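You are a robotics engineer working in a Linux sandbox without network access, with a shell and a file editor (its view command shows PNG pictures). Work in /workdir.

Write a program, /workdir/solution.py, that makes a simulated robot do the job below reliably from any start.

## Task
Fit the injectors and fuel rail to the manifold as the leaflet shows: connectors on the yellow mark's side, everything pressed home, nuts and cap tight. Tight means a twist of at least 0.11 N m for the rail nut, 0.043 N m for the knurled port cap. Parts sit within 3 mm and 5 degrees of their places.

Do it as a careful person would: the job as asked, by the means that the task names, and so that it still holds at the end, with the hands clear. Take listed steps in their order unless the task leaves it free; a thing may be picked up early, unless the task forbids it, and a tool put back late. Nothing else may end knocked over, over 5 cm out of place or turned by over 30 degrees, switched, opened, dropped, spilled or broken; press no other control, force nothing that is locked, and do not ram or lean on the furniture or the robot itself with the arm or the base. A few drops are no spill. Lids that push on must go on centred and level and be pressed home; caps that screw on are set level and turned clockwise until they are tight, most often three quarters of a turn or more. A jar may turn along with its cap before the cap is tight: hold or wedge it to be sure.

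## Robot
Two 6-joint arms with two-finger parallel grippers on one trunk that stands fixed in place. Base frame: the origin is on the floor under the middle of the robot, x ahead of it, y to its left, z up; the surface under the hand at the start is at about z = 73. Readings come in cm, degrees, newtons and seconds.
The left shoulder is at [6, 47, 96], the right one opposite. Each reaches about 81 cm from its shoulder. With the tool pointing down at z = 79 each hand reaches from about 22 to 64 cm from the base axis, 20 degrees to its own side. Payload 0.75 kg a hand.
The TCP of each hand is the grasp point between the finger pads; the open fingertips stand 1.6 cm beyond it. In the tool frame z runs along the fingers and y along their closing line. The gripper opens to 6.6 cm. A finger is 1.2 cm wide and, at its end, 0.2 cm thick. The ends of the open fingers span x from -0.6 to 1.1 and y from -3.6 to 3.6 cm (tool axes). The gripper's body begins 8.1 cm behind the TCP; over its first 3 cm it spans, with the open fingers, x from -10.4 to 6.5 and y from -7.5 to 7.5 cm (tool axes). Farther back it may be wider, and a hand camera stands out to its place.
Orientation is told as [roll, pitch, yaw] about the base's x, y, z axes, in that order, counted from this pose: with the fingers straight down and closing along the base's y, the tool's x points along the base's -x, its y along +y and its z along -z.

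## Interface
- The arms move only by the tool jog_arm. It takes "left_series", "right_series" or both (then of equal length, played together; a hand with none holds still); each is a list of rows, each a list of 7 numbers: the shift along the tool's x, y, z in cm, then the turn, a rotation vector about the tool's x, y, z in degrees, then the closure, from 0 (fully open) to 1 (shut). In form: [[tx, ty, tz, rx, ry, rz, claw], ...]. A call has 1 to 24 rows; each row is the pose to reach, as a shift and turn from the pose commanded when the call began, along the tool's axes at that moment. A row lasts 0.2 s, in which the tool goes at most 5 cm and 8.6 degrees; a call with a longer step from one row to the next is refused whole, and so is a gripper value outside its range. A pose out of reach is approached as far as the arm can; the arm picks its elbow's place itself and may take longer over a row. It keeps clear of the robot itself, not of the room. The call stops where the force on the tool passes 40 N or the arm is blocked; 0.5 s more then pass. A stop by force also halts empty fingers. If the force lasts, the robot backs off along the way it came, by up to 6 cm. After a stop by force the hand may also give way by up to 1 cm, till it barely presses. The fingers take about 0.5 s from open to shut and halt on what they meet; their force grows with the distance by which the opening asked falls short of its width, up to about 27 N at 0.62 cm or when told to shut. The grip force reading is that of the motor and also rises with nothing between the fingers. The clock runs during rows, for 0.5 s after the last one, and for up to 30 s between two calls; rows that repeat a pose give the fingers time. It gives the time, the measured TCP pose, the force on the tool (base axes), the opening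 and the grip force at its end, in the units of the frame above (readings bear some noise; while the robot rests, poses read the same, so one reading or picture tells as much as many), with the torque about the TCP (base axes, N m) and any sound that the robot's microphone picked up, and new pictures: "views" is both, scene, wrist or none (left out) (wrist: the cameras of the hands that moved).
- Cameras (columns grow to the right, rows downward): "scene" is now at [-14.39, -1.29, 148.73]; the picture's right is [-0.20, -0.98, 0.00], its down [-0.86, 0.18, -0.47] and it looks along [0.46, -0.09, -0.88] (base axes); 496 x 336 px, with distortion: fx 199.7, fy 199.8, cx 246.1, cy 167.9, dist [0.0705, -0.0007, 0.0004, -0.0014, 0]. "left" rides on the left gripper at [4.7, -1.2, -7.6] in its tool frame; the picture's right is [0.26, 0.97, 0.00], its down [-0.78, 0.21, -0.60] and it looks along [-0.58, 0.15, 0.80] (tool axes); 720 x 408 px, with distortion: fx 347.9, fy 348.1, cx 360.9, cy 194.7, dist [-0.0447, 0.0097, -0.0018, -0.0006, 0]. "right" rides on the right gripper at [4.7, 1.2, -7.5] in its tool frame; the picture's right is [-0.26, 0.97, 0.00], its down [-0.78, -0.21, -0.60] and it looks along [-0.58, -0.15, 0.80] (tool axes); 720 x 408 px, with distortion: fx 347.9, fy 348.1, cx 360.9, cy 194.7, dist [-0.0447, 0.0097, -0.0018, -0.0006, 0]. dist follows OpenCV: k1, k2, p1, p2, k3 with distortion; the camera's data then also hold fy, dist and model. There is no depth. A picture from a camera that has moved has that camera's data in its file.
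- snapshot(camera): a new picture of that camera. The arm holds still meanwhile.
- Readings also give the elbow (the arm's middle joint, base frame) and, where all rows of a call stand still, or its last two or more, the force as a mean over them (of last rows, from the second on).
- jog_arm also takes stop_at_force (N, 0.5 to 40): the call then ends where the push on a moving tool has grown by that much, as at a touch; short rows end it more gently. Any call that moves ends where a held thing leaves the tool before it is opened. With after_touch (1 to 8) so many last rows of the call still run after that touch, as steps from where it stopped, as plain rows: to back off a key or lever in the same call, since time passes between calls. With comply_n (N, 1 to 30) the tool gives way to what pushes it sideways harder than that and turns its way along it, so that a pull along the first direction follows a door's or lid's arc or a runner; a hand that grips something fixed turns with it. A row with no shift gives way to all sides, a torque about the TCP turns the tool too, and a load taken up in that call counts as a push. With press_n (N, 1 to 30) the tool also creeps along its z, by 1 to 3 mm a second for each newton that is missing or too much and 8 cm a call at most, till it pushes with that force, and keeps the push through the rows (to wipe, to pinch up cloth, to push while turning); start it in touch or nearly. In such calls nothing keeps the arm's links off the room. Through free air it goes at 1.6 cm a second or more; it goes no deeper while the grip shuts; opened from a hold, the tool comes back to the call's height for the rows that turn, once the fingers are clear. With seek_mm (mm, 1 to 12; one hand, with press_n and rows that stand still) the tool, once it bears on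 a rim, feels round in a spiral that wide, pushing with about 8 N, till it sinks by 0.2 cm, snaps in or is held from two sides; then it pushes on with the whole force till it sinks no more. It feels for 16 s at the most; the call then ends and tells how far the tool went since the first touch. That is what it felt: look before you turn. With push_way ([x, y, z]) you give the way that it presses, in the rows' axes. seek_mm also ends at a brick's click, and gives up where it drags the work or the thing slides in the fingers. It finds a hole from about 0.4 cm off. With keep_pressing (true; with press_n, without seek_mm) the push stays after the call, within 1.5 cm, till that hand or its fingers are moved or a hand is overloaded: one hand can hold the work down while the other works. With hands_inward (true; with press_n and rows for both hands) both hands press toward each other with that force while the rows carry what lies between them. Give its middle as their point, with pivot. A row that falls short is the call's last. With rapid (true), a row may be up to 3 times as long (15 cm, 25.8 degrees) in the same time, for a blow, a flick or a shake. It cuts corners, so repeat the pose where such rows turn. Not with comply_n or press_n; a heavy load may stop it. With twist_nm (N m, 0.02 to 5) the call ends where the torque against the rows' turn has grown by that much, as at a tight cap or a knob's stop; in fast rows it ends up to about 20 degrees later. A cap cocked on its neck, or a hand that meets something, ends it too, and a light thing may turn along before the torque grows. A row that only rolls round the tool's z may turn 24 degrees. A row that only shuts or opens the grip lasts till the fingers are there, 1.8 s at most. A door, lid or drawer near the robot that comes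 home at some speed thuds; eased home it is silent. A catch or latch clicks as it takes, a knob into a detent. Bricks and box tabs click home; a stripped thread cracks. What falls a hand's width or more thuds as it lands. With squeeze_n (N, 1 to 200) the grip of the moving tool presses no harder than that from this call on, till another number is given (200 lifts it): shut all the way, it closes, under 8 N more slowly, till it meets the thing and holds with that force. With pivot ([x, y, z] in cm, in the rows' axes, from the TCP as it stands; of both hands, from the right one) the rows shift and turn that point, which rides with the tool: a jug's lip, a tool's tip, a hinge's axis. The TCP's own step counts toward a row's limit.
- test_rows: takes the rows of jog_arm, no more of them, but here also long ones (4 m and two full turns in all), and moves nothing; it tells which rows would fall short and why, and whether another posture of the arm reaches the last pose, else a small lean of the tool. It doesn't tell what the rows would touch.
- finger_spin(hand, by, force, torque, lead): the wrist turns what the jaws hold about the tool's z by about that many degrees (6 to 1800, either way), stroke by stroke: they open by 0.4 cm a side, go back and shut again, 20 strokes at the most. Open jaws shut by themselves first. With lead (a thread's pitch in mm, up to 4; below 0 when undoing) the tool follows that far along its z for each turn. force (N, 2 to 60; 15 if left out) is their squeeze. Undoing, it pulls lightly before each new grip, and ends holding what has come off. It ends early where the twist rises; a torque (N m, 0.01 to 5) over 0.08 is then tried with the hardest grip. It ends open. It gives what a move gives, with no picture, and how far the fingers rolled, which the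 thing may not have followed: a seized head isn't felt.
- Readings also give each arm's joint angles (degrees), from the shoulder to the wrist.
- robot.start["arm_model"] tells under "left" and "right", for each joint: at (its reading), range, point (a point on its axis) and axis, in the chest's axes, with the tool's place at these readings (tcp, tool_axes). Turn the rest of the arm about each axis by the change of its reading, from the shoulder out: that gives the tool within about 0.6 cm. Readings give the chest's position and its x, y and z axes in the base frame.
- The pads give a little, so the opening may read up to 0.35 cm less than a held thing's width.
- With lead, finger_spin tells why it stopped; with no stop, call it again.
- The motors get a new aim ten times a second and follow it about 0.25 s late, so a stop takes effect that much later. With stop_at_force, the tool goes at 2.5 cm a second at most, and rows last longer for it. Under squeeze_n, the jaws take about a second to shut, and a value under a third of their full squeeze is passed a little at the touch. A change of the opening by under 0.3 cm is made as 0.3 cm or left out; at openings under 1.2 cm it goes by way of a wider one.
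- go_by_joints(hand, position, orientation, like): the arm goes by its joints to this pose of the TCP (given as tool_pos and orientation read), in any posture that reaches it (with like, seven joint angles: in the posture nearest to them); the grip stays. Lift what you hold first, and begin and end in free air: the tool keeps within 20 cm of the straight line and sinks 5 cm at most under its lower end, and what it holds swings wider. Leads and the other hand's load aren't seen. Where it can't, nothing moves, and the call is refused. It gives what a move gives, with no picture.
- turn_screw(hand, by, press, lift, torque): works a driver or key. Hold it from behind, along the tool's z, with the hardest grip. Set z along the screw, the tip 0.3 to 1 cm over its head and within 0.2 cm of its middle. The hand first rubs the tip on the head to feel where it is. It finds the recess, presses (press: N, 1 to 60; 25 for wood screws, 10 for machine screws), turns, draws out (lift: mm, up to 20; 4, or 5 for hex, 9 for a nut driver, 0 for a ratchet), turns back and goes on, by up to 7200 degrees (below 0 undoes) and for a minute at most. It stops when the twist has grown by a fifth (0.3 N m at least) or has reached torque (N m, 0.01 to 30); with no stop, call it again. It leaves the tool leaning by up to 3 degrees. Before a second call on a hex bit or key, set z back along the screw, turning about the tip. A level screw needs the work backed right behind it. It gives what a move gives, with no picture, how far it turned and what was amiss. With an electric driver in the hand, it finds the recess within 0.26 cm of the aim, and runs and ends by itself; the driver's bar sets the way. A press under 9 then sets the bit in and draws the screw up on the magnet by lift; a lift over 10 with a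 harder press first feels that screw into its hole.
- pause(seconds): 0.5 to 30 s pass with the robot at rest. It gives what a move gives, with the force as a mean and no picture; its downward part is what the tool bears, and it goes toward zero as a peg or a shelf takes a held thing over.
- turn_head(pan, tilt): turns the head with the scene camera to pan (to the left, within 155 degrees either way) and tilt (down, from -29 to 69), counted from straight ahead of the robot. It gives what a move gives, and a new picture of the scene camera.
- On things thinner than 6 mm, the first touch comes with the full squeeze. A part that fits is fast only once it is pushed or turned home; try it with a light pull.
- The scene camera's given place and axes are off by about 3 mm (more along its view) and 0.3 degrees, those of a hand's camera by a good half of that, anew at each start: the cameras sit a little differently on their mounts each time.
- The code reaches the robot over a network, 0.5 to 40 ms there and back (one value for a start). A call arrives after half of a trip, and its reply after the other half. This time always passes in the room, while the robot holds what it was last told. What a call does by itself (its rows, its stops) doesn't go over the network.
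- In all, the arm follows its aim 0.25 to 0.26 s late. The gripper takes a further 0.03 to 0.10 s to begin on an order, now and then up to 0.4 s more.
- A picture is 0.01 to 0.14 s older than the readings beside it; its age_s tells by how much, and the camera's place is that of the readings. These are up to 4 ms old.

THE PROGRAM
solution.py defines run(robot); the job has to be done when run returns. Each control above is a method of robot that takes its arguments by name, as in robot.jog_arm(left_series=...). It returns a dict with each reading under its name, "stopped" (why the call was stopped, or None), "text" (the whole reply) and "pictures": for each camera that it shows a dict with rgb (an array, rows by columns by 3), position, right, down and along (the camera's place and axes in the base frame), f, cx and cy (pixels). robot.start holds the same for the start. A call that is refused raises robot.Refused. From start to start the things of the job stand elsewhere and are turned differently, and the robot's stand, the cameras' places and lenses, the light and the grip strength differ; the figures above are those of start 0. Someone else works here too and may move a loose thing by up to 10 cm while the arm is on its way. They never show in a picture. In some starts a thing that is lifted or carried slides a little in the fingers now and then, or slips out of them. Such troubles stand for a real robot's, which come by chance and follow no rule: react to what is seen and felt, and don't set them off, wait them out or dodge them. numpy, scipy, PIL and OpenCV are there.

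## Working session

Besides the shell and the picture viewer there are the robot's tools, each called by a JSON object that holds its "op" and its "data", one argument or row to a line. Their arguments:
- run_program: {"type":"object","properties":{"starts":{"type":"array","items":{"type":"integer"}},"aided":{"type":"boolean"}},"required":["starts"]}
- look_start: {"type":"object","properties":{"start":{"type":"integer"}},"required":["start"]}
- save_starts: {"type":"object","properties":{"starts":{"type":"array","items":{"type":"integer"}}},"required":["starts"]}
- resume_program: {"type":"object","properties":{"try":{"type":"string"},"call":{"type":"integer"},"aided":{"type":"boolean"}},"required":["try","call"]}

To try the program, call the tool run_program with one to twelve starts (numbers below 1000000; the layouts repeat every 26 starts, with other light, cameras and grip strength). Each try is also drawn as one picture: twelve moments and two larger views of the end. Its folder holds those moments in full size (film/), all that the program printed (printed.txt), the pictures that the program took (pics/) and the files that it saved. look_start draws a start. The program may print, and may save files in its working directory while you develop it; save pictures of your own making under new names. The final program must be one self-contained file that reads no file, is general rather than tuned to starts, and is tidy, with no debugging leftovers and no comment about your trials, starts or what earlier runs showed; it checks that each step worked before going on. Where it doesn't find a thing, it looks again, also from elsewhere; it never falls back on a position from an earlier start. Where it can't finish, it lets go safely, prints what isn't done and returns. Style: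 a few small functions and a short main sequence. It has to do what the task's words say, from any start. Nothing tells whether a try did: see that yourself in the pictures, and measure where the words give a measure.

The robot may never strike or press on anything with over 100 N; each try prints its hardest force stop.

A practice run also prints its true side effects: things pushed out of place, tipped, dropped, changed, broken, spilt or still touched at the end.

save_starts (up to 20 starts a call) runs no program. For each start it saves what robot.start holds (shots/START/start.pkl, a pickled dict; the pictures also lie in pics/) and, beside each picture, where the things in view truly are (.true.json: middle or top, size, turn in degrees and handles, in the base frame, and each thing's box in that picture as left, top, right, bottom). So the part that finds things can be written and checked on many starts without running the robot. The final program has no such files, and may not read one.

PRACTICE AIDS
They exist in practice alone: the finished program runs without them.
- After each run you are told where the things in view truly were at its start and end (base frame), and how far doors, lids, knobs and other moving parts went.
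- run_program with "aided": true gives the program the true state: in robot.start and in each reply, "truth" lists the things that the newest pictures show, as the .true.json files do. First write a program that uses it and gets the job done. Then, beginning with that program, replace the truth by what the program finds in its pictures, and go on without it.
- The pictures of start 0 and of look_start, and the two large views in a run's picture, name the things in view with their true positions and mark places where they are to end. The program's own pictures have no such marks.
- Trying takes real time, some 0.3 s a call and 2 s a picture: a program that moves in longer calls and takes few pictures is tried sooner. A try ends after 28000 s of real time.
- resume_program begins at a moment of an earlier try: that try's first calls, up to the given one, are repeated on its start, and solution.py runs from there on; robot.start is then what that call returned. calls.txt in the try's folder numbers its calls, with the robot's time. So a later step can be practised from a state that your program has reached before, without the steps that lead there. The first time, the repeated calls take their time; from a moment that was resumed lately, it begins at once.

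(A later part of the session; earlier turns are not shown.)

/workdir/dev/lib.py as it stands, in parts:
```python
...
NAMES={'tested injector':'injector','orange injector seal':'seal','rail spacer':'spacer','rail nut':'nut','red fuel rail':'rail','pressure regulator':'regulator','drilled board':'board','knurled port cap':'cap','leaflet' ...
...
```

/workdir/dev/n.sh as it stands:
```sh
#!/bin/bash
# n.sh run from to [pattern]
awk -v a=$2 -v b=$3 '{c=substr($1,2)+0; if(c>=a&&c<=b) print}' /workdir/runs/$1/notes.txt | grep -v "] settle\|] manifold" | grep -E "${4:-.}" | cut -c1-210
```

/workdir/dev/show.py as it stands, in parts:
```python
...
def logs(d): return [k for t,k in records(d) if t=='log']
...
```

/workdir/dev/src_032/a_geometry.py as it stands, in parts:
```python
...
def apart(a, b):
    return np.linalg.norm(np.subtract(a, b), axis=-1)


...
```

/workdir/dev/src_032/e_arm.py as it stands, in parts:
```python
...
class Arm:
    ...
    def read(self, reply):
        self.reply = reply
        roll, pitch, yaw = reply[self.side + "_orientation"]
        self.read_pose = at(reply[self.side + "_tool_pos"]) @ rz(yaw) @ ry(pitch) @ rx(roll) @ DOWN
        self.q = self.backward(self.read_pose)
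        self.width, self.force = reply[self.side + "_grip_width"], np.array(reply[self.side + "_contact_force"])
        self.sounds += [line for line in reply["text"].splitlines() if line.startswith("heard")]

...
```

```bash
cd /workdir; cat > dev/track.py <<'EOF'
exec(open('/workdir/dev/show.py').read().split("if __name")[0])
# track.py run name [from to]: new places of things
seen=[];a,b=(map(int,sys.argv[3:5]) if len(sys.argv)>3 else (0,9999))
for c,name,kw,rep,extra in logs(sys.argv[1]):
    for t in rep.get('truth',[]):
        if sys.argv[2] in t['name'] and not any(n==t['name'] and apart(p,t['centre'])<0.15 and abs(ti-t['tilt'])<3 and abs(y-t['yaw'])<3 for n,p,ti,y in seen):
            seen.append((t['name'],t['centre'],t['tilt'],t['yaw']))
            if a<=c<=b: print(c,NAMES.get(t['name'],t['name']),t['centre'],t['foot_top_z'],t['tilt'],t['yaw'])
EOF
python3 dev/track.py 032_start8 seal; dev/n.sh 032_start8 120 245 | grep -v "in hand"
```

```text
29 seal [58.7, 10.6, 73.5] [73.0, 74.1] 0 68.0
45 seal [34.2, 14.3, 73.5] [73.0, 74.1] 0 27.0
45 seal [45.6, 23.0, 73.5] [73.0, 74.1] 0 158.0
45 seal [25.2, 11.5, 73.5] [73.0, 74.1] 0 -102.0
171 seal [34.2, 14.3, 76.1] [75.5, 76.7] 0 27.0
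175 seal [41.3, -13.0, 81.1] [80.5, 81.7] 2 -50.0
179 seal [41.5, -13.0, 78.8] [78.2, 79.3] 1 -50.0
184 seal [41.5, -13.0, 77.7] [77.0, 78.4] 8 -50.0
207 seal [41.5, -13.0, 77.3] [76.8, 77.9] 0 -50.0
248 seal [25.2, 11.6, 76.4] [75.8, 76.9] 0 -103.0
252 seal [41.5, -20.6, 81.1] [80.5, 81.6] 1 117.0
256 seal [41.5, -21.0, 78.8] [78.2, 79.4] 1 117.0
260 seal [41.5, -21.1, 77.8] [77.2, 78.4] 2 117.0
283 seal [41.5, -21.1, 77.3] [76.8, 77.9] 0 116.0
304 seal [45.5, 23.1, 76.5] [76.0, 77.1] 0 158.0
308 seal [27.2, 8.5, 76.4] [75.8, 77.0] 4 -113.0
318 seal [27.2, 8.2, 73.5] [73.0, 74.1] 0 -113.0
336 seal [27.2, 8.1, 76.5] [75.9, 77.0] 0 -113.0
340 seal [41.3, -28.8, 80.5] [80.0, 81.1] 2 25.0
344 seal [41.4, -28.9, 78.8] [78.2, 79.4] 1 25.0
349 seal [41.5, -29.0, 77.8] [77.2, 78.4] 1 25.0
368 seal [41.5, -29.0, 77.6] [76.7, 78.4] 14 24.0
373 seal [66.4, 5.2, 73.9] [72.8, 75.1] 90 45.0
[148] find rail missing 0 [0.51]
[148] find board missing 0 [0.59]
[148] find regulator missing 0 [0.31]
[148] find injector missing 0 [0.42 0.4  0.42 0.39]
[148] find seal missing 0 [0.48 0.   0.4  0.4  0.46]
[148] find spacer missing 0 [0.65 0.72]
[148] find nut missing 0 [0.4  0.39]
[148] find cap missing 0 [0.47]
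[148] CHECKPOINT before nut cpu 69
[148] CHECKPOINT before seal cpu 69
[156] inspect seal [0.59] [34.53 14.4  72.97] 0.47 | true [34.2, 14.3] z [73.0, 74.1] tilt 0 yaw 27 mine-true [0.3 0.1 0. ]
[156] plan seal right direct cost 0.46 1.68 pitch 30.0 top True hold w1.85s0
[161] hover 0.73 0.76 [ 0.2  -0.05  0.2 ] [ 0.35 -0.11 -0.  ]
[164] hover 0.72 0.73 [0.01 0.   0.03] [ 0.62  0.17 -0.  ]
[168] shut 1.72 4.2 [0.08 0.03 0.08] [-0.12  0.06  0.09]
[184] lowered [ 0.02 -0.03  0.59] [0.6 1.4 6.5]
[203] push 6.0 [ 5. 14. 18. 22. 23. 28.] [0.25 0.5  0.56 0.57 0.65 0.77] [-0.12 -0.02] [ 0.1 -2.2 33.5]
[204] pressed -0.14 tilt 24.25
[207] DONE seal | true [41.5, -13.0] z [76.8, 77.9] tilt 0 yaw -50 mine-true [0.7 0.  0. ]
[207] CHECKPOINT before seal cpu 72
[215] inspect seal [0.54] [59.13 10.85 72.88] 0.02 | true [58.7, 10.6] z [73.0, 74.1] tilt 0 yaw 68 mine-true [ 0.4  0.2 -0.1]
[215] plan seal left relay cost 0.14 4.61 pitch 30.0 top True hold w1.85s0
[218] hover 0.77 0.69 [-0.03  0.01  0.03] [-0.42 -0.36 -0.  ]
[221] hover 0.77 0.72 [0.   0.   0.01] [-0.3  -0.12 -0.  ]
[224] width 0.0 1.85
[224] TROUBLE the fingers missed the seal
[224] CHECKPOINT trouble cpu 73
[232] inspect seal [0.57] [25.56 11.45 73.05] 0.44 | true [25.2, 11.5] z [73.0, 74.1] tilt 0 yaw -102 mine-true [ 0.4 -0.1  0.1]
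[232] plan seal right direct cost 0.18 1.55 pitch 22.5 top True hold w1.85s0
[238] hover 0.77 0.69 [0.22 0.07 0.21] [ 0.4   0.55 -0.  ]
[241] hover 0.74 0.72 [ 0.    0.02 -0.02] [ 0.11  0.41 -0.  ]
[245] shut 1.7 3.3 [0.1  0.05 0.02] [-0.18  0.1  -0.11]
```

```bash
cd /workdir; grep -h -B3 "DONE seal" runs/032_start*/notes.txt | grep -E "pressed|DONE" | sed -E 's/\[[0-9]+\] //; s/yaw.*//' | paste - - | awk '{print}' | cut -c1-120; python3 dev/show.py 032_start8 389-391 full
```

```text
pressed -0.23 tilt 40.09	DONE seal | true [46.5, 4.0] z [76.8, 77.9] tilt 0 
pressed -0.03 tilt 32.1	DONE seal | true [46.5, -4.0] z [76.8, 78.0] tilt 2 
pressed -0.42 tilt 24.25	DONE seal | true [46.5, 12.0] z [76.8, 77.9] tilt 0 
pressed -0.19 tilt 24.01	DONE seal | true [46.5, -12.0] z [76.8, 77.9] tilt 0 
pressed -0.22 tilt 23.94	DONE seal | true [41.5, -13.0] z [76.8, 77.9] tilt 0 
pressed -0.2 tilt 24.07	DONE seal | true [41.5, -21.0] z [76.8, 77.9] tilt 0 
pressed -0.07 tilt 24.08	DONE seal | true [41.5, -29.0] z [76.8, 78.1] tilt 5 
pressed -0.18 tilt 23.85	DONE seal | true [41.5, -37.0] z [76.8, 77.9] tilt 0 
pressed -0.25 tilt 32.21	DONE seal | true [56.5, 4.0] z [76.8, 77.9] tilt 0 
pressed -0.42 tilt 39.89	DONE seal | true [56.4, -4.0] z [76.8, 78.1] tilt 6 
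pressed -0.13 tilt 24.23	DONE seal | true [56.5, 12.0] z [76.8, 78.1] tilt 5 
pressed -0.1 tilt 16.4	DONE seal | true [36.5, 4.0] z [76.8, 77.9] tilt 0 
pressed -0.02 tilt 24.07	DONE seal | true [36.5, -4.1] z [76.8, 77.9] tilt 0 
pressed -0.14 tilt 24.26	DONE seal | true [36.5, 12.0] z [76.8, 77.9] tilt 0 
pressed -0.04 tilt 40.39	DONE seal | true [36.5, -12.0] z [76.8, 78.0] tilt 2 
pressed -0.18 tilt 24.13	DONE seal | true [46.5, 4.0] z [76.8, 77.9] tilt 0 
pressed -0.13 tilt 39.91	DONE seal | true [46.5, -4.0] z [76.8, 77.9] tilt 0 
pressed -0.09 tilt 23.64	DONE seal | true [46.5, 11.9] z [76.8, 77.9] tilt 0 
pressed -0.26 tilt 23.7	DONE seal | true [46.5, -12.0] z [76.8, 77.9] tilt 0 
pressed -0.14 tilt 32.35	DONE seal | true [46.5, -1.0] z [76.8, 77.9] tilt 0 
pressed -0.09 tilt 23.73	DONE seal | true [46.5, 6.9] z [76.8, 77.9] tilt 0 
pressed -0.29 tilt 40.11	DONE seal | true [46.5, -9.0] z [76.8, 77.9] tilt 0 
pressed -0.27 tilt 24.08	DONE seal | true [46.5, -17.0] z [76.8, 77.9] tilt 0 
pressed -0.31 tilt 24.31	DONE seal | true [41.5, -1.0] z [76.8, 77.9] tilt 0 
pressed -0.14 tilt 31.83	DONE seal | true [41.5, 7.0] z [76.8, 77.9] tilt 0 
pressed -0.02 tilt 32.27	DONE seal | true [41.5, -9.0] z [76.8, 78.1] tilt 6 
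pressed -0.13 tilt 23.72	DONE seal | true [41.5, -17.0] z [76.8, 77.9] tilt 0 
pressed -0.27 tilt 16.04	DONE seal | true [41.5, -13.0] z [76.8, 77.9] tilt 0 
pressed -0.26 tilt 16.13	DONE seal | true [41.5, -21.1] z [76.8, 77.9] tilt 0 
pressed -0.31 tilt 23.92	DONE seal | true [41.5, -29.1] z [76.8, 77.9] tilt 0 
pressed -0.39 tilt 24.11	DONE seal | true [42.1, -36.8] z [79.3, 81.7] tilt 38 
pressed -0.23 tilt 40.04	DONE seal | true [41.5, -1.0] z [76.8, 77.9] tilt 0 
pressed -0.14 tilt 24.06	DONE seal | true [41.5, 7.0] z [76.8, 77.9] tilt 0 
pressed -0.05 tilt 32.18	DONE seal | true [41.5, -9.0] z [76.8, 78.0] tilt 2 
pressed 0.06 tilt 23.82	DONE seal | true [41.5, -17.0] z [76.8, 78.1] tilt 4 
pressed -0.22 tilt 39.78	DONE seal | true [56.5, -4.1] z [76.8, 77.9] tilt 0 
pressed -0.19 tilt 32.35	DONE seal | true [56.5, 4.0] z [76.8, 77.9] tilt 0 
pressed -0.14 tilt 24.25	DONE seal | true [41.5, -13.0] z [76.8, 77.9] tilt 0 
pressed -0.15 tilt 24.16	DONE seal | true [41.5, -21.1] z [76.8, 77.9] tilt 0 
pressed -0.05 tilt 23.65	DONE seal | true [41.5, -29.0] z [76.7, 78.4] tilt 14 
pressed -0.23 tilt 32.18	DONE seal | true [56.5, 2.0] z [76.8, 77.9] tilt 0 
pressed -0.31 tilt 31.88	DONE seal | true [56.5, -6.1] z [76.8, 78.1] tilt 6 
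pressed -0.17 tilt 40.07	DONE seal | true [56.5, -14.1] z [76.8, 77.9] tilt 0 
```

View /workdir/v/o.jpg

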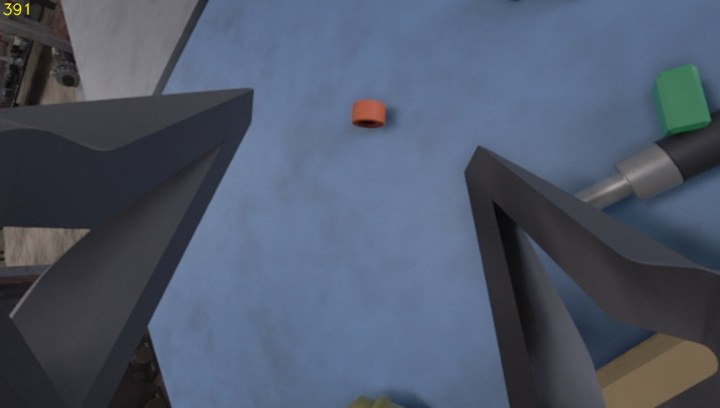

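```bash
cd /workdir; cat dev/calls.py; python3 dev/calls.py 032_start8 219 226; dev/n.sh 032_start24 380 480 | grep -v "in hand 0\." | head -50; python3 dev/show.py 032_start8 164 171 218 221 241 248 298 304 329 336
```

```text
exec(open('/workdir/dev/show.py').read().split("if __name__")[0])
import re
d=sys.argv[1];a,b=map(int,sys.argv[2:4])
ck=sorted(glob.glob(f'runs/{d}/ck_*'),key=lambda f:int(re.search(r'ck_(\d+)',f)[1]))[0]
things,arms=load_ck(ck)
for c,name,kw,rep,ex in logs(d):
    if a<=c<=b and name=='jog_arm':
        A=arms['right_series' in kw];A.sounds=[];A.read(dict(rep,text=''));T=A.pose;rows=kw[A.side+'_series']
        print(c,A.side[0],len(rows),'claw',round(rows[-1][6],2),'tip',carry(T,(PAD_X,0,TIP_Z)),'z',T[:3,2],'F',A.force,'w',A.width,rep[A.side+'_grip_force'],'t',rep['clock'],(rep['stopped'] or '')[:60])
219 l 3 claw 0.57 tip [58.49 11.26 75.3 ] z [ 0.46 -0.21 -0.86] F [-12.8  10.1   4.9] w 2.9 0.1 t 420.9 
222 l 1 claw 0.57 tip [59.09 10.92 74.18] z [ 0.45 -0.22 -0.86] F [-12.2   9.    5.7] w 2.9 0.0 t 422.8 
223 l 4 claw 0.57 tip [59.2  10.83 73.57] z [ 0.46 -0.22 -0.86] F [-11.6   8.9   5.2] w 2.9 0.1 t 424.1 
224 l 4 claw 1.0 tip [59.4 10.8 73.6] z [ 0.47 -0.22 -0.86] F [-4.6  4.4  2.9] w 0.0 6.3 t 427.0 
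225 l 4 claw 0.83 tip [59.42 10.82 73.62] z [ 0.47 -0.22 -0.86] F [-4.8  4.   3.1] w 1.1 0.1 t 428.5 
226 l 4 claw 0.83 tip [59.44 10.77 76.42] z [ 0.47 -0.22 -0.85] F [ 14.1 -11.8  -9. ] w 1.1 0.1 t 429.9 
[382]    in hand 0 | true [41.5, -37.0] z [78.3, 79.4] tilt 1 yaw -112 mine-true [ 0.4 -0.  -0.1]
[390]    in hand 1 | true [41.4, -37.1] z [77.2, 78.4] tilt 2 yaw -111 mine-true [0.3 0.  0. ]
[390] lowered [-0.08 -0.08  0.59] [-2.1 -1.   6.4]
[408] push 6.0 [ 4. 10. 12. 20. 22. 26. 29.] [0.18 0.38 0.56 0.62 0.79 0.83 0.83] [-0.37 -0.14] [-0.2 -0.6 34.7]
[409] pressed -0.39 tilt 24.11
[412] DONE seal | true [42.1, -36.8] z [79.3, 81.7] tilt 38 yaw -115 mine-true [-0.2 -0.2 -3.2]
[412] CHECKPOINT before injector cpu 92
[419] inspect injector [0.52] [35.65  2.23 73.86] 90.58 | true [36.9, 6.1] z [73.0, 74.7] tilt 90 yaw -22 mine-true [-2.2 -0.4 -0.1]
[419] plan injector left direct cost 0.62 1.88 pitch 45.0 top True hold w1.25s0
[424] hover 0.58 0.59 [-0.04 -0.02 -0.11] [ 0.38  0.42 -0.56]
[427] hover 0.55 0.57 [0.   0.07 0.03] [-0.02  0.04 -0.  ]
[432] shut 1.23 23.6 [-0.06  0.05  0.08] [-0.    0.03 -0.15]
[435]    in hand 90 | true [37.1, 6.1] z [76.2, 77.9] tilt 90 yaw 7 mine-true [-2.2 -0.3 -0.1]
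[439]    in hand 1 | true [42.2, -11.9] z [80.5, 87.6] tilt 1 yaw 151 mine-true [-1.1  0.  -0.1]
[443]    in hand 0 | true [41.9, -12.3] z [78.7, 85.7] tilt 1 yaw 151 mine-true [-1.1  0.  -0.1]
[447]    in hand 1 | true [42.0, -12.1] z [76.7, 83.7] tilt 1 yaw 151 mine-true [-1.1  0.1 -0.1]
[447] lowered [0.02 0.09 0.61] [ 2.5 -6.8  3. ]
[449] plan stroke right 0.11 0.0 8
[462] to turn -0.86 error -1.87 0.63 | true [40.5, -13.0] z [76.3, 83.3] tilt 1 yaw -88 mine-true [-1.1 -0.   0. ]
[464] to turn -1.31 error -0.76 0.63 | true [40.5, -13.0] z [76.3, 83.3] tilt 1 yaw -88 mine-true [-1.1 -0.   0. ]
[467] to turn -0.09 error -0.3 0.63 | true [40.5, -13.0] z [76.3, 83.3] tilt 1 yaw -90 mine-true [-1.1 -0.   0. ]
[472]    ! jog_arm heard: snap
[472] push 2.0 [-1.  4.  5.  9. 12.] [0.06 0.07 0.1  0.11 0.22] [-0.08 -0.17] [-2.5 -2.2 13.8]
[477] DONE injector | true [40.5, -13.0] z [76.1, 83.1] tilt 0 yaw -89 mine-true [-1.1 -0.1  0. ]
[477] CHECKPOINT before injector cpu 99
```

View /workdir/v/o.jpg

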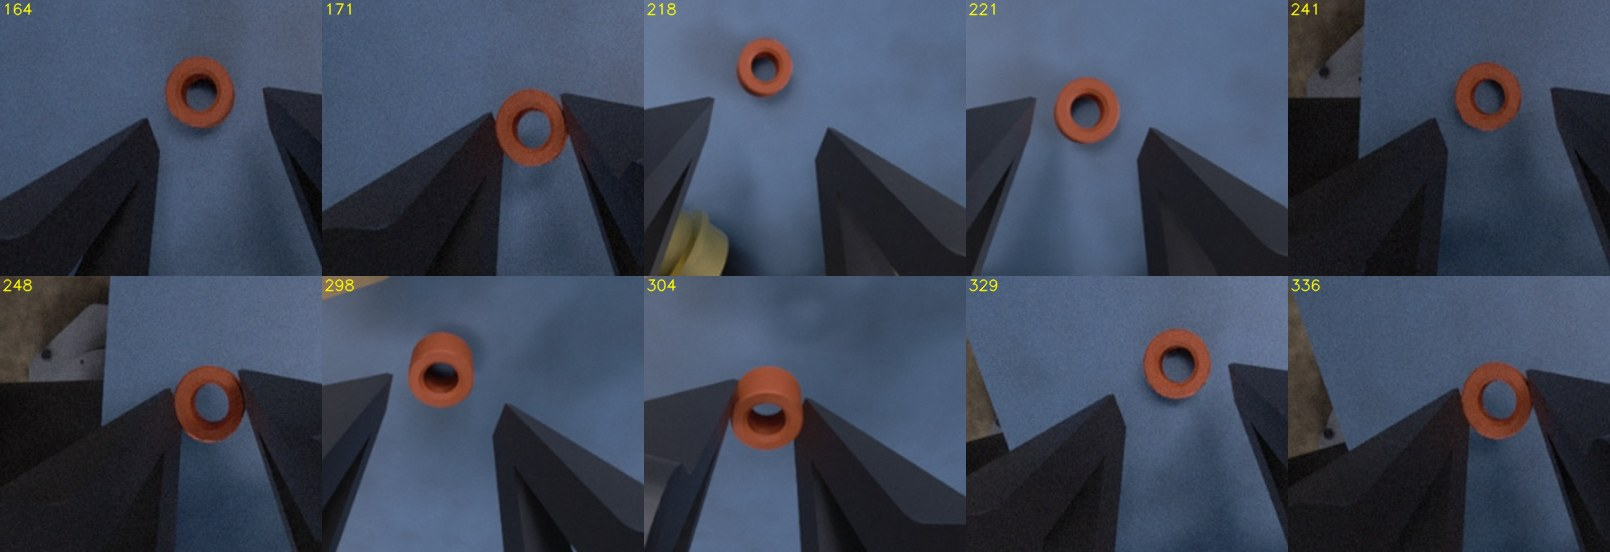

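```bash
cd /workdir; python3 dev/calls.py 032_start24 391 412;  python3 dev/track.py 032_start24 seal 380 2000; cat > dev/t79.py <<'EOF'
import re,glob,numpy as np,collections,sys
np.set_printoptions(precision=2,suppress=True,linewidth=170)
D=collections.defaultdict(list)
num=lambda s:[float(x) for x in re.findall(r'-?\d+\.?\d*',s)]
for f in glob.glob(f'runs/{sys.argv[1]}_*/notes.txt'):
    k=None;h=0
    for l in open(f):
        w=l.split()
        if len(w)<3: continue
        if w[1]=='plan' and w[2]!='stroke': kind,side=w[2],w[3];h=0
        if w[1]=='hover': h=h+np.array(num(l)[3:6])
        if w[1]=='shut': k=(kind,side);sh=num(l)[3:6]
        if k and (w[1]=='SLID' or w[1:3]==['in','hand']): D[k].append(np.r_[h,sh,num(l)[2:5]]);k=None
for k in sorted(D): a=np.array(D[k]);print(k,len(a),'hover',a[:,:3].mean(0),'shut',a[:,3:6].mean(0),a[:,3:6].std(0),'inhand',a[:,6:].mean(0),a[:,6:].std(0))
EOF
python3 dev/t79.py 032; python3 dev/show.py 032_start24 390-412; cp v/o.jpg v/a.jpg;  python3 dev/show.py 032_start8 349-368; python3 -c "
import cv2,numpy as np
cv2.imwrite('v/o.jpg',np.vstack([cv2.imread('v/a.jpg'),cv2.imread('v/o.jpg')]))"
```

```text
391 r 4 claw 0.58 tip [ 41.86 -37.07  77.99] z [ 0.3  -0.27 -0.91] F [2.1 1.2 4.5] w 2.77 0.2 t 606.5 
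392 r 4 claw 0.58 tip [ 41.81 -36.97  81.23] z [ 0.3  -0.27 -0.92] F [-0.3 -1.8 -8.7] w 2.77 0.0 t 607.9 
393 r 2 claw 0.58 tip [ 41.8  -36.94  82.86] z [ 0.3  -0.26 -0.92] F [-0.3  0.5 -8.6] w 2.77 0.0 t 608.8 
394 r 1 claw 0.53 tip [ 42.08 -37.31  80.33] z [ 0.28 -0.29 -0.91] F [-7.2 -4.3  2.4] w 3.07 0.2 t 609.5 
397 r 4 claw 0.83 tip [ 42.22 -37.24  80.25] z [ 0.29 -0.29 -0.91] F [-3.2 -1.2  3.4] w 1.07 0.1 t 612.1 
398 r 2 claw 0.83 tip [ 42.09 -37.35  78.72] z [ 0.29 -0.29 -0.91] F [2.  1.1 5.1] w 1.07 0.2 t 613.1 
399 r 4 claw 0.83 tip [ 42.08 -37.38  78.71] z [ 0.29 -0.29 -0.91] F [2.3 1.5 4.8] w 1.07 0.2 t 614.4 
400 r 4 claw 0.83 tip [ 42.12 -37.28  78.85] z [ 0.29 -0.29 -0.91] F [2.6 1.3 5.2] w 1.07 0.1 t 615.7 
401 r 2 claw 0.83 tip [ 42.08 -37.35  78.41] z [ 0.29 -0.3  -0.91] F [-0.7  0.   6.8] w 1.09 1.0 t 616.6 
402 r 3 claw 0.83 tip [ 42.04 -37.45  78.23] z [ 0.28 -0.3  -0.91] F [-1.5 -0.4 10.2] w 1.11 0.5 t 617.7 
403 r 3 claw 0.83 tip [ 41.99 -37.45  78.03] z [ 0.28 -0.29 -0.91] F [ 1.7  1.1 15.6] w 1.11 1.3 t 618.9 
404 r 3 claw 0.83 tip [ 41.92 -37.47  77.84] z [ 0.28 -0.29 -0.91] F [-2.4 -1.5 18.4] w 1.18 2.6 t 620.0 
405 r 3 claw 0.83 tip [ 41.88 -37.51  77.78] z [ 0.28 -0.29 -0.91] F [ 2.  -0.3 25.8] w 1.2 3.1 t 621.1 
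406 r 3 claw 0.83 tip [ 41.73 -37.53  77.61] z [ 0.27 -0.29 -0.92] F [ 0.1 -1.5 28.1] w 1.18 2.6 t 622.2 
407 r 3 claw 0.83 tip [ 41.68 -37.46  77.56] z [ 0.27 -0.29 -0.92] F [-0.2 -0.9 31.7] w 1.17 2.3 t 623.4 
408 r 3 claw 0.83 tip [ 41.68 -37.48  77.56] z [ 0.27 -0.29 -0.92] F [-0.2 -0.6 34.7] w 1.17 2.0 t 624.5 
409 r 3 claw 0.83 tip [ 41.76 -37.51  77.72] z [ 0.28 -0.3  -0.91] F [-12.9  -5.7  13.5] w 1.14 2.1 t 625.6 
410 r 3 claw 0.83 tip [ 42.34 -37.24  80.69] z [ 0.29 -0.29 -0.91] F [ 1.4  0.8 -7.9] w 1.22 3.0 t 626.7 
382 seal [41.5, -37.0, 78.9] [78.3, 79.4] 1 -112.0
390 seal [41.4, -37.1, 77.8] [77.2, 78.4] 2 -111.0
396 seal [41.5, -37.0, 77.7] [76.6, 78.8] 40 -114.0
412 seal [42.1, -36.8, 80.5] [79.3, 81.7] 38 -115.0
416 seal [42.5, -33.7, 76.1] [75.6, 76.7] 0 -45.0
('cap', 'left') 4 hover [-0.03  0.06 -0.1 ] shut [ 0.02 -0.01  0.03] [0.07 0.11 0.09] inhand [ 0.04  0.06 -0.24] [0.01 0.04 0.19]
('cap', 'right') 5 hover [-0.04 -0.01 -0.08] shut [-0.01  0.02  0.04] [0.09 0.06 0.09] inhand [ 0.01 -0.01  0.02] [0.03 0.01 0.05]
('injector', 'left') 32 hover [-0.01 -0.02 -0.01] shut [0.01 0.01 0.01] [0.1  0.08 0.09] inhand [ 0.   -0.    0.02] [0.04 0.02 0.1 ]
('injector', 'right') 13 hover [-0.05 -0.03  0.06] shut [-0.01  0.04  0.03] [0.07 0.07 0.07] inhand [ 0.03  0.01 -0.01] [0.06 0.01 0.07]
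('nut', 'left') 1 hover [0.09 0.13 0.41] shut [ 0.   -0.12  0.1 ] [0. 0. 0.] inhand [-0.07 -0.06  0.03] [0. 0. 0.]
('nut', 'right') 12 hover [0.01 0.03 0.27] shut [ 0.01 -0.01  0.01] [0.09 0.08 0.07] inhand [-0.02  0.03 -0.03] [0.13 0.02 0.06]
('rail', 'left') 1 hover [0.07 0.02 0.06] shut [0.04 0.12 0.06] [0. 0. 0.] inhand [-0.03  0.04  0.02] [0. 0. 0.]
('rail', 'right') 4 hover [ 0.03 -0.01  0.05] shut [0.05 0.   0.05] [0.05 0.05 0.06] inhand [ 0.02 -0.05 -0.04] [0.05 0.02 0.03]
('regulator', 'left') 5 hover [ 0.03 -0.    0.02] shut [-0.02  0.    0.06] [0.12 0.07 0.08] inhand [-0.    0.01  0.01] [0.06 0.01 0.05]
('regulator', 'right') 5 hover [-0.08  0.04  0.06] shut [-0.02  0.05  0.07] [0.08 0.05 0.06] inhand [ 0.03  0.02 -0.05] [0.18 0.01 0.07]
('seal', 'left') 38 hover [0.   0.01 0.1 ] shut [-0.02 -0.02  0.05] [0.1  0.11 0.06] inhand [ 0.03 -0.01 -0.13] [0.11 0.03 0.07]
('seal', 'right') 15 hover [ 0.05 -0.03  0.21] shut [0.09 0.   0.03] [0.09 0.08 0.06] inhand [-0.06  0.02 -0.14] [0.06 0.01 0.07]
('spacer', 'right') 10 hover [-0.01 -0.01  0.01] shut [ 0.02 -0.08  0.01] [0.05 0.08 0.03] inhand [-0.01  0.02  0.05] [0.04 0.01 0.06]
```

View /workdir/v/o.jpg

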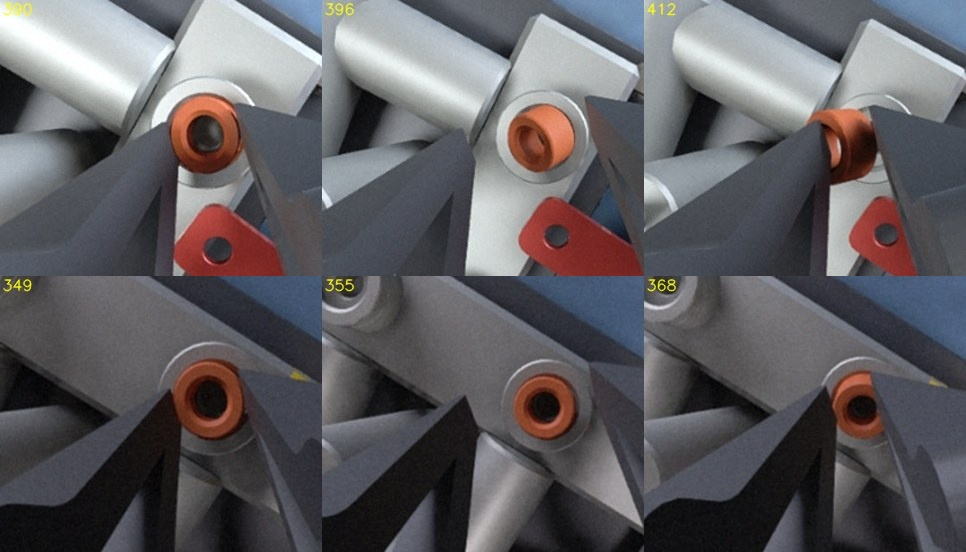

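```bash
cd /workdir; grep -n "TROUBLE\|!" runs/032_start1/notes.txt | cut -c1-170; dev/n.sh 032_start1 150 215 | grep -v "in hand 0\." | head -30;  dev/n.sh 032_start1 640 900 | grep -v "in hand 0\.\|CHECKP" | head -70
```

```text
35:[211]    ! jog_arm stopped in row 3 (left hand): the force on the tool passed its limit at 41 N (the readings are from after the stop); 
38:[212] TROUBLE the seal is not down on its seat
95:[355]    ! jog_arm stopped in row 3 (left hand): the force on the tool passed its limit at 40 N (the readings are from after the stop); 
140:[470] TROUBLE the injector is no longer where it was
177:[541]    ! jog_arm heard: snap
211:[606] TROUBLE the fingers missed the injector
255:[709]    ! jog_arm heard: snap
263:[740] TROUBLE the injector is no longer where it was
268:[749] TROUBLE the injector is no longer where it was
298:[812]    ! jog_arm heard: snap
307:[914]    ! jog_arm stopped in row 4 (right hand): the force on the tool passed its limit at 40 N (the readings are from after the stop); 
309:[920]    ! jog_arm stopped in row 4 (right hand): the force on the tool passed its limit at 45 N (the readings are from after the stop); 
312:[925] TROUBLE the fingers missed the injector
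318:[938] TROUBLE the injector is no longer where it was
331:[1095] TROUBLE no loose injector was found
337:[1186] TROUBLE the injector is no longer where it was
340:[1192] TROUBLE there is no way to get hold of the injector
355:[1274] TROUBLE no loose injector was found
371:[1440] TROUBLE no loose injector was found
[159] find rail missing 0 [0.52]
[159] find board missing 0 [0.75]
[159] find regulator missing 0 [0.53]
[159] find injector missing 0 [0.48 0.48 0.42 0.48]
[159] find seal missing 0 [0.48 0.58 0.52 0.04 0.26 0.02 0.27]
[159] find spacer missing 0 [0.68 0.   0.67]
[159] find nut missing 0 [0.33 0.31]
[159] find cap missing 0 [0.58]
[159] CHECKPOINT before nut cpu 74
[159] CHECKPOINT before seal cpu 74
[166] inspect seal [0.62] [36.65 18.83 73.  ] 0.03 | true [37.0, 18.9] z [73.0, 74.1] tilt 0 yaw -4 mine-true [-0.3 -0.1  0. ]
[166] plan seal left direct cost 0.0 1.54 pitch 22.5 top True hold w1.85s0
[169] hover 0.77 0.73 [-0.02 -0.05  0.2 ] [ 0.45 -0.65 -0.  ]
[172] hover 0.77 0.75 [0.   0.01 0.03] [ 0.04 -0.44 -0.  ]
[176] shut 1.71 4.0 [-0.03  0.17  0.01] [-0.19 -0.1  -0.27]
[179]    in hand 2 | true [37.0, 19.0] z [76.0, 77.2] tilt 2 yaw -3 mine-true [-0.3 -0.1  0. ]
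[182]    in hand 0 | true [46.3, 4.1] z [80.0, 81.1] tilt 1 yaw -102 mine-true [-0.4 -0.1  0.1]
[186]    in hand 1 | true [46.4, 4.0] z [78.2, 79.3] tilt 1 yaw -102 mine-true [-0.3 -0.1 -0. ]
[194]    in hand 1 | true [46.5, 3.8] z [77.2, 78.5] tilt 3 yaw -102 mine-true [-0.4 -0.1  0. ]
[194] lowered [ 0.01 -0.09  0.64] [ 0.9 -1.5  6.4]
[211]    ! jog_arm stopped in row 3 (left hand): the force on the tool passed its limit at 41 N (the readings are from after the stop); 
[211] push 5.1 [ 2.  9. 12. 18. 19. 22. 25. -3.] [0.55 0.8  0.88 0.91 0.93 0.95 0.97 0.81] [-0.34 -0.27] [-0.4 -0.1  1.9]
[211] pressed -0.45 tilt 24.38
[212] TROUBLE the seal is not down on its seat
[212] CHECKPOINT trouble cpu 77
[654] inspect injector [0.48] [42.96 19.99 73.85] 89.92 | true [43.1, 23.7] z [73.0, 74.7] tilt 90 yaw -33 mine-true [ 0.1 -0.3 -0. ]
[654] plan injector left direct cost 0.47 1.4 pitch 37.5 top True hold w1.25s0
[658] hover 0.64 0.46 [ 0.03 -0.01  0.01] [ 0.07 -0.21  0.24]
[661] hover 0.6 0.31 [ 0.03  0.03 -0.02] [ 0.19 -0.48  0.09]
[667] shut 1.23 26.9 [-0.03  0.17  0.03] [-0.36 -0.22 -0.07]
[670]    in hand 89 | true [43.3, 23.7] z [76.0, 77.8] tilt 90 yaw -33 mine-true [ 0.1 -0.2  0.1]
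[670] travel room -0.2 -0.36
[674]    in hand 1 | true [47.0, -2.7] z [80.1, 87.2] tilt 2 yaw 167 mine-true [-0.3 -0.1  0. ]
[679]    in hand 1 | true [46.8, -3.0] z [78.5, 85.6] tilt 1 yaw 165 mine-true [-0.4 -0.1  0.1]
[684]    in hand 0 | true [46.8, -3.1] z [76.9, 84.0] tilt 1 yaw 164 mine-true [-0.3 -0.   0.1]
[684] lowered [ 0.03 -0.01  0.96] [-0.1 -1.1  5. ]
[687] plan stroke right 0.18 15.0 7
[703] to turn -0.46 error -1.24 0.61 | true [45.4, -4.0] z [76.2, 83.3] tilt 2 yaw -91 mine-true [-0.2 -0.1 -0.1]
[705] to turn -0.55 error -0.15 0.6 | true [45.4, -4.0] z [76.2, 83.3] tilt 2 yaw -91 mine-true [-0.2 -0.1 -0.1]
[709]    ! jog_arm heard: snap
[709] push 2.0 [ 5. 11. 17. 19.] [0.03 0.05 0.05 0.38] [ 0.12 -0.11] [-2.6 -1.6 20.8]
[714] DONE injector | true [45.5, -4.0] z [76.1, 83.1] tilt 0 yaw -92 mine-true [-0.3 -0.1 -0. ]
[720] inspect injector [0.11 0.07 0.11] [48.88  2.25 82.52] 80.79 | true [45.5, -4.0] z [76.1, 83.1] tilt 0 yaw -92 mine-true [1.  0.9 0.1]
[736] inspect injector [0.39] [24.69  8.74 73.86] 89.96 | true [26.0, 12.3] z [73.0, 74.7] tilt 90 yaw -52 mine-true [ 0.5 -0.6 -0. ]
[736] plan injector left direct cost 0.52 1.18 pitch 37.5 top True hold w1.25s0
[740] hover 0.66 0.19 [ 0.01 -0.02  0.04] [-0.02 -0.3   0.04]
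[740] TROUBLE the injector is no longer where it was
[746] inspect injector [0.41] [24.68  8.72 73.88] 89.85 | true [26.0, 12.3] z [73.0, 74.7] tilt 90 yaw -52 mine-true [ 0.5 -0.6 -0. ]
[746] plan injector left direct cost 0.58 1.08 pitch 37.5 top True hold w1.25s0
[749] hover 0.66 0.18 [ 0.02 -0.01  0.01] [-0.16 -0.39  0.32]
[749] TROUBLE the injector is no longer where it was
[756] inspect injector [0.4] [24.68  8.74 73.9 ] 89.43 | true [26.0, 12.3] z [73.0, 74.7] tilt 90 yaw -52 mine-true [ 0.5 -0.6  0. ]
[756] plan injector left direct cost 0.51 1.43 pitch 45.0 top True hold w1.25s0
[759] hover 0.59 0.41 [ 0.04 -0.   -0.02] [0.1  0.59 0.31]
[762] hover 0.61 0.29 [0.02 0.02 0.02] [0.05 0.08 0.06]
[767] shut 1.23 27.6 [ 0.05  0.11 -0.05] [-0.4  -0.08  0.04]
[770]    in hand 90 | true [26.1, 12.3] z [76.1, 77.9] tilt 90 yaw -56 mine-true [ 0.6 -0.6  0.1]
[773]    in hand 0 | true [46.0, 12.9] z [80.4, 87.4] tilt 1 yaw -133 mine-true [-0.4 -0.   0. ]
[778]    in hand 0 | true [45.7, 12.6] z [78.7, 85.8] tilt 1 yaw -134 mine-true [-0.4  0.  -0.1]
[783] UNSETTLED [0.09 0.09 0.1  0.15 0.15]
[786]    in hand 2 | true [45.8, 12.7] z [76.9, 84.0] tilt 2 yaw -134 mine-true [-0.3  0.  -0. ]
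[786] lowered [0.11 0.02 0.79] [-2.2  1.9  3.2]
[789] plan stroke left 0.01 0.0 3
[798] UNSETTLED [0.25 0.19 0.33 0.18 0.22]
[802] to turn -2.66 error -5.03 0.47 | true [45.5, 11.9] z [76.2, 83.3] tilt 0 yaw -88 mine-true [-0.3  0.   0. ]
[805] to turn -0.13 error 0.22 0.51 | true [45.5, 12.0] z [76.2, 83.3] tilt 0 yaw -90 mine-true [-0.3 -0.1  0. ]
[807] to turn -0.0 error 0.21 0.49 | true [45.5, 12.0] z [76.2, 83.3] tilt 0 yaw -90 mine-true [-0.3 -0.1  0. ]
[812]    ! jog_arm heard: snap
[812] push 2.0 [ 5. 14. 15. 19. 23.] [0.03 0.05 0.06 0.1  0.52] [0.02 0.04] [11.4 -9.2 25.1]
[817] DONE injector | true [45.5, 12.0] z [76.1, 83.1] tilt 0 yaw -90 mine-true [-0.3 -0.1 -0. ]
[900] find injector missing 0 [0.17 0.18]
```

```bash
cd /workdir; dev/n.sh 032_start1 440 654 | grep -v "in hand 0\.\|CHECKP\|to turn" | cut -c1-170; python3 dev/track.py 032_start1 injector 560 1400 | head -40; python3 dev/show.py 032_start1 470 740 749 759 762 596-603 
```

```text
[441] shut 0.81 27.0 [ 0.31  0.1  -0.03] [-0.31  0.81 -0.18]
[444] SLID 0.8 [0.05 0.07 0.38] [ 4.3   0.11 -4.39]
[444]    in hand 90 | true [62.2, 9.4] z [75.0, 76.9] tilt 90 yaw 75 mine-true [-0.1  0.4 -0.3]
[449]    in hand 91 | true [25.8, 12.5] z [75.9, 78.2] tilt 91 yaw -28 mine-true [ 0.4 -0.5 -0.3]
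[464] inspect injector [0.42] [24.67  8.74 73.94] 90.02 | true [26.0, 12.3] z [73.0, 74.7] tilt 90 yaw -52 mine-true [ 0.5 -0.6  0. ]
[464] plan injector left direct cost 0.17 1.22 pitch 37.5 top True hold w1.25s0
[467] hover 0.66 0.22 [ 0.01 -0.01 -0.05] [ 0.12 -0.02  0.26]
[470] hover 0.63 0.05 [0.06 0.05 0.  ] [ 0.09 -0.58  0.11]
[470] TROUBLE the injector is no longer where it was
[477] inspect injector [0.52] [65.39 22.16 73.8 ] 90.08 | true [62.7, 20.3] z [73.0, 74.7] tilt 90 yaw 89 mine-true [-0.6  0.1 -0.1]
[477] plan injector left direct cost 0.56 2.35 pitch 60.0 top True hold w1.25s0
[481] hover 0.65 0.65 [ 0.05  0.   -0.02] [-1.01  0.26 -0.27]
[484] hover 0.63 0.66 [-0.01  0.01  0.01] [-0.78 -0.11  0.09]
[490] shut 1.23 27.0 [-0.11 -0.11 -0.06] [ 0.14  0.07 -0.11]
[493]    in hand 89 | true [62.5, 20.3] z [75.5, 77.2] tilt 90 yaw 7 mine-true [-0.6  0.2 -0. ]
[497]    in hand 1 | true [46.4, 5.0] z [81.0, 88.0] tilt 1 yaw -167 mine-true [-0.4 -0.1  0.1]
[502]    in hand 0 | true [46.2, 4.8] z [78.9, 85.9] tilt 0 yaw -167 mine-true [-0.4 -0.   0.1]
[510]    in hand 3 | true [46.5, 4.8] z [77.6, 84.8] tilt 4 yaw -166 mine-true [-0.4  0.   0.1]
[510] lowered [ 0.18 -0.08  1.71] [-4.   8.1  7.7]
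[513]    in hand 3 | true [46.4, 5.0] z [78.2, 85.3] tilt 3 yaw -166 mine-true [-0.4 -0.1  0.1]
[520]    in hand 1 | true [46.3, 4.9] z [77.1, 84.2] tilt 1 yaw -166 mine-true [-0.4 -0.   0.1]
[520] lowered [ 0.01 -0.01  1.12] [-4.2  7.4  5. ]
[523] plan stroke left 0.05 15.0 5
[541]    ! jog_arm heard: snap
[541] push 2.0 [ 5. 10. 14.] [0.03 0.05 0.17] [0.13 0.11] [-4.4  7.2 16.3]
[546] DONE injector | true [45.5, 4.0] z [76.1, 83.1] tilt 0 yaw -91 mine-true [-0.3 -0.1 -0. ]
[552] inspect injector [0.47] [40.74 31.8  73.77] 89.45 | true [39.2, 35.0] z [73.0, 74.7] tilt 90 yaw -4 mine-true [-0.2  0.2 -0.1]
[552] plan injector left direct cost 0.72 1.4 pitch 37.5 top True hold w1.25s0
[555] hover 0.6 0.59 [ 0.01 -0.04  0.07] [-0.09 -0.3  -0.19]
[558] hover 0.58 0.54 [ 0.   -0.02 -0.02] [ 0.26 -0.52  0.03]
[562] shut 1.23 26.9 [ 0.07 -0.09  0.06] [ 0.06 -0.03 -0.04]
[565]    in hand 84 | true [39.2, 35.0] z [76.0, 77.7] tilt 90 yaw 6 mine-true [-0.   0.5 -0.2]
[569]    in hand 1 | true [46.7, -2.7] z [79.5, 86.8] tilt 7 yaw 165 mine-true [-0.2 -0.2  0.2]
[574]    in hand 1 | true [46.6, -3.0] z [78.3, 85.6] tilt 7 yaw 165 mine-true [-0.1 -0.2  0.2]
[579] UNSETTLED [0.17 0.18 0.1  0.31 0.16]
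[582]    in hand 2 | true [46.6, -2.8] z [77.7, 85.1] tilt 14 yaw 165 mine-true [ 0.1 -0.4  0. ]
[582] lowered [ 0.23 -0.02  1.82] [-0.3 -1.4  8.1]
[585]    in hand 3 | true [46.4, -2.5] z [78.0, 85.4] tilt 15 yaw 166 mine-true [ 0.1 -0.4  0. ]
[591] UNSETTLED [0.15 0.21 0.09 0.16 0.27]
[594]    in hand 1 | true [46.3, -2.7] z [77.2, 84.7] tilt 17 yaw 161 mine-true [ 0.2 -0.5 -0.1]
[594] lowered [ 0.08 -0.1   1.26] [-2.4  4.6  6. ]
[597] plan stroke right 0.18 15.0 7
[606] width 0.0 1.25
[606] TROUBLE the fingers missed the injector
[614] check seat injector False 0.05 0.34 [-0.01 -0.26  0.61] [  1.1    1.28 130.95] | true [49.5, -4.9] z [75.9, 81.6] tilt 108 yaw -122 mine-true [-3.   1.8  0.9]
[621] inspect injector [0.47] [66.27 32.36 73.84] 90.11 | true [68.9, 29.7] z [73.0, 74.7] tilt 90 yaw -175 mine-true [-0.6 -0.5 -0.1]
[621] plan injector left relay cost 0.46 4.89 pitch 120.0 top False hold w0.85s0
[625] hover 0.67 0.7 [ 0.08 -0.03  0.03] [ 0.18  0.49 -0.58]
[628] hover 0.64 0.68 [ 0.    0.   -0.02] [-0.36  0.35 -0.33]
[632] shut 0.81 27.1 [-0.06  0.08 -0.  ] [-0.38 -0.12  0.32]
[635]    in hand 90 | true [68.7, 29.9] z [75.5, 77.3] tilt 90 yaw 122 mine-true [-0.5 -0.6  0. ]
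[639]    in hand 89 | true [43.2, 24.3] z [75.5, 77.6] tilt 88 yaw -76 mine-true [-0.  -0.3  0. ]
[654] inspect injector [0.48] [42.96 19.99 73.85] 89.92 | true [43.1, 23.7] z [73.0, 74.7] tilt 90 yaw -33 mine-true [ 0.1 -0.3 -0. ]
[654] plan injector left direct cost 0.47 1.4 pitch 37.5 top True hold w1.25s0
565 injector [39.2, 35.0, 76.9] [76.0, 77.7] 90 6.0
569 injector [46.7, -2.7, 83.2] [79.5, 86.8] 7 165.0
574 injector [46.6, -3.0, 82.0] [78.3, 85.6] 7 165.0
582 injector [46.6, -2.8, 81.4] [77.7, 85.1] 14 165.0
585 injector [46.4, -2.5, 81.7] [78.0, 85.4] 15 166.0
594 injector [46.3, -2.7, 80.9] [77.2, 84.7] 17 161.0
602 injector [49.5, -4.9, 78.8] [75.9, 81.6] 108 -122.0
635 injector [68.7, 29.9, 76.4] [75.5, 77.3] 90 122.0
639 injector [43.2, 24.3, 76.6] [75.5, 77.6] 88 -76.0
651 injector [43.1, 23.7, 73.9] [73.0, 74.7] 90 -33.0
670 injector [43.3, 23.7, 76.9] [76.0, 77.8] 90 -33.0
674 injector [47.0, -2.7, 83.7] [80.1, 87.2] 2 167.0
679 injector [50.6, -5.4, 78.4] [75.2, 81.6] 114 -119.0
679 injector [46.8, -3.0, 82.0] [78.5, 85.6] 1 165.0
684 injector [50.6, -5.4, 78.4] [75.3, 81.5] 111 -118.0
684 injector [46.8, -3.1, 80.4] [76.9, 84.0] 1 164.0
692 injector [46.8, -3.1, 79.7] [76.2, 83.2] 0 164.0
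703 injector [50.8, -5.4, 78.3] [75.3, 81.4] 110 -118.0
703 injector [45.4, -4.0, 79.7] [76.2, 83.3] 2 -91.0
770 injector [26.1, 12.3, 77.0] [76.1, 77.9] 90 -56.0
773 injector [46.0, 12.9, 83.9] [80.4, 87.4] 1 -133.0
778 injector [45.7, 12.6, 82.3] [78.7, 85.8] 1 -134.0
786 injector [45.8, 12.7, 80.4] [76.9, 84.0] 2 -134.0
792 injector [45.8, 12.6, 79.7] [76.2, 83.2] 0 -132.0
802 injector [45.5, 11.9, 79.7] [76.2, 83.3] 0 -88.0
931 injector [50.9, -5.4, 78.2] [75.4, 81.0] 104 -116.0
```

View /workdir/v/o.jpg

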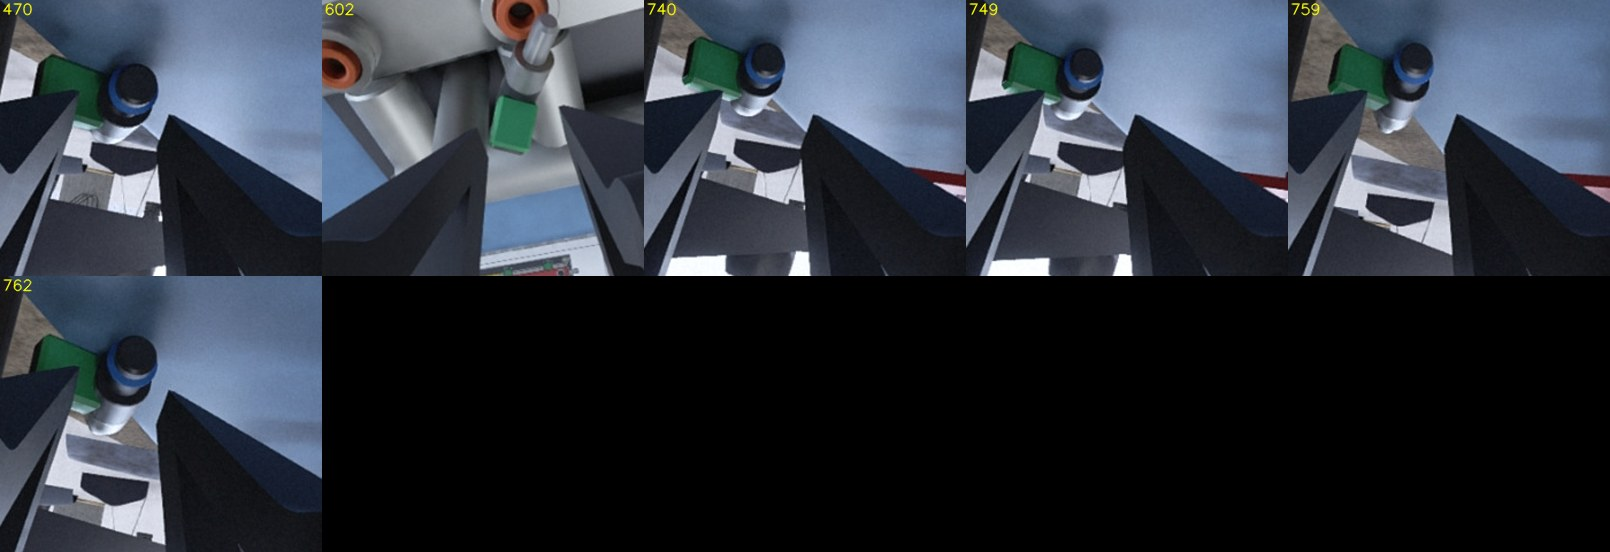

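```bash
cd /workdir; dev/n.sh 032_start1 562 595 | grep "SLID\|in hand 0\." ; cat dev/zoom.py; cat dev/t51.py; python3 dev/zoom.py 032_start1 558 565 569 574 582 585 594 670
```

```text
[565] in hand 0.51 [ 0.07 -0.04  0.28] [4.39 5.06 1.42]
[569] in hand 0.48 [0.   0.01 0.01] [ 0.57 -0.66  0.13]
[574] in hand 0.49 [ 0.   -0.01 -0.01] [ 0.36 -0.16  0.05]
[582] in hand 0.47 [-0.    0.03 -0.07] [ 0.38 -2.91  3.81]
[585] in hand 0.52 [-0.    0.    0.02] [0.05 0.   0.48]
[594] in hand 0.43 [-0.03  0.02 -0.07] [ 0.21 -1.67  1.19]
exec(open('/workdir/dev/show.py').read().split("if __name__")[0])
# zoom.py run calls... : held thing with and without model
want=[]
for a in sys.argv[2:]:
    if a.isdigit(): want.append(int(a))
    elif a[0].isdigit(): x,y=a.split('-');want+=range(int(x),int(y)+1)
A,B=[],[]
for v in kept(sys.argv[1],want):
    if not v.held: continue
    k=KINDS[v.held];T=v.tool@inv(v.grip);P=carry(T,k.shape.middle);cm=0.3*k.size+0.6
    a=crop(v,P,cm,380);b=crop(v,P,cm,380,[(k.shape,T)])
    cv2.putText(a,str(v.call),(2,14),0,0.5,(255,255,0),1,cv2.LINE_AA);A.append(a);B.append(b)
cv2.imwrite('v/o.jpg',np.vstack([np.hstack(A),np.hstack(B)])[...,::-1],[1,90])
exec(open('/workdir/dev/show.py').read().split("if __name")[0])
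XY={0:(47,-5),1:(46,0),4:(42,-4),5:(57,0),8:(42,-25),12:(42,-25),17:(36,0),22:(42,-5)}
OFF={'1':(-.3,-.1),'4':(.7,.33),'5':(.6,.35),'8':(.75,.1),'12':(.8,.5),'22':(.45,.1),'26':(.9,1.)}
def note(*a): LAST[:]=a if a[0] in('in hand','SLID') else LAST
def tell(t): return ''
LAST=[]
kind=sys.argv[1];verbose=len(sys.argv)>2
E=[]
for seq in pickle.load(open('dev/hand.pkl','rb')):
    if seq[0]['held']!=kind: continue
    if any(f and n==kind and apart(T[:3,3],(seq[0]['tool']@inv(seq[0]['grip']))[:3,3])<0.01 for n,T,f in seq[0]['things']): continue
    class A: pass
    a=A();a.grip=seq[0]['grip'];a.held=Thing(KINDS[kind],EYE);row=[]
    for k in seq:
        v=toview(k);a.pose,a.mount=v.tool,v.mount;a.width=v.width
        sense_grip(a,v);T=a.held.pose;c=a.held.middle
        ts=[t for t in v.truth if t['name'].endswith(kind)]
        if not ts: continue
        t=min(ts,key=lambda t:apart(t['centre'],c))
        e=c-t['centre']-(*OFF[v.run.split('start')[1]],0)
        if tilt_of(T)<45 or 1: E.append((tilt_of(T)-t['tilt'],np.hypot(*e[:2]),e[2]))
        row.append(f"{v.call}{'S' if LAST[0]=='SLID' else ''}:{tilt_of(T):.0f}/{t['tilt']} {np.hypot(*e[:2]):.1f} {e[2]:+.1f}")
    if verbose: print(v.run[9:],' | '.join(row))
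E=np.array(E);print(kind,len(E),'mean',E.mean(0),'abs',np.abs(E).mean(0),'p90',np.percentile(np.abs(E),90,0))
```

View /workdir/v/o.jpg

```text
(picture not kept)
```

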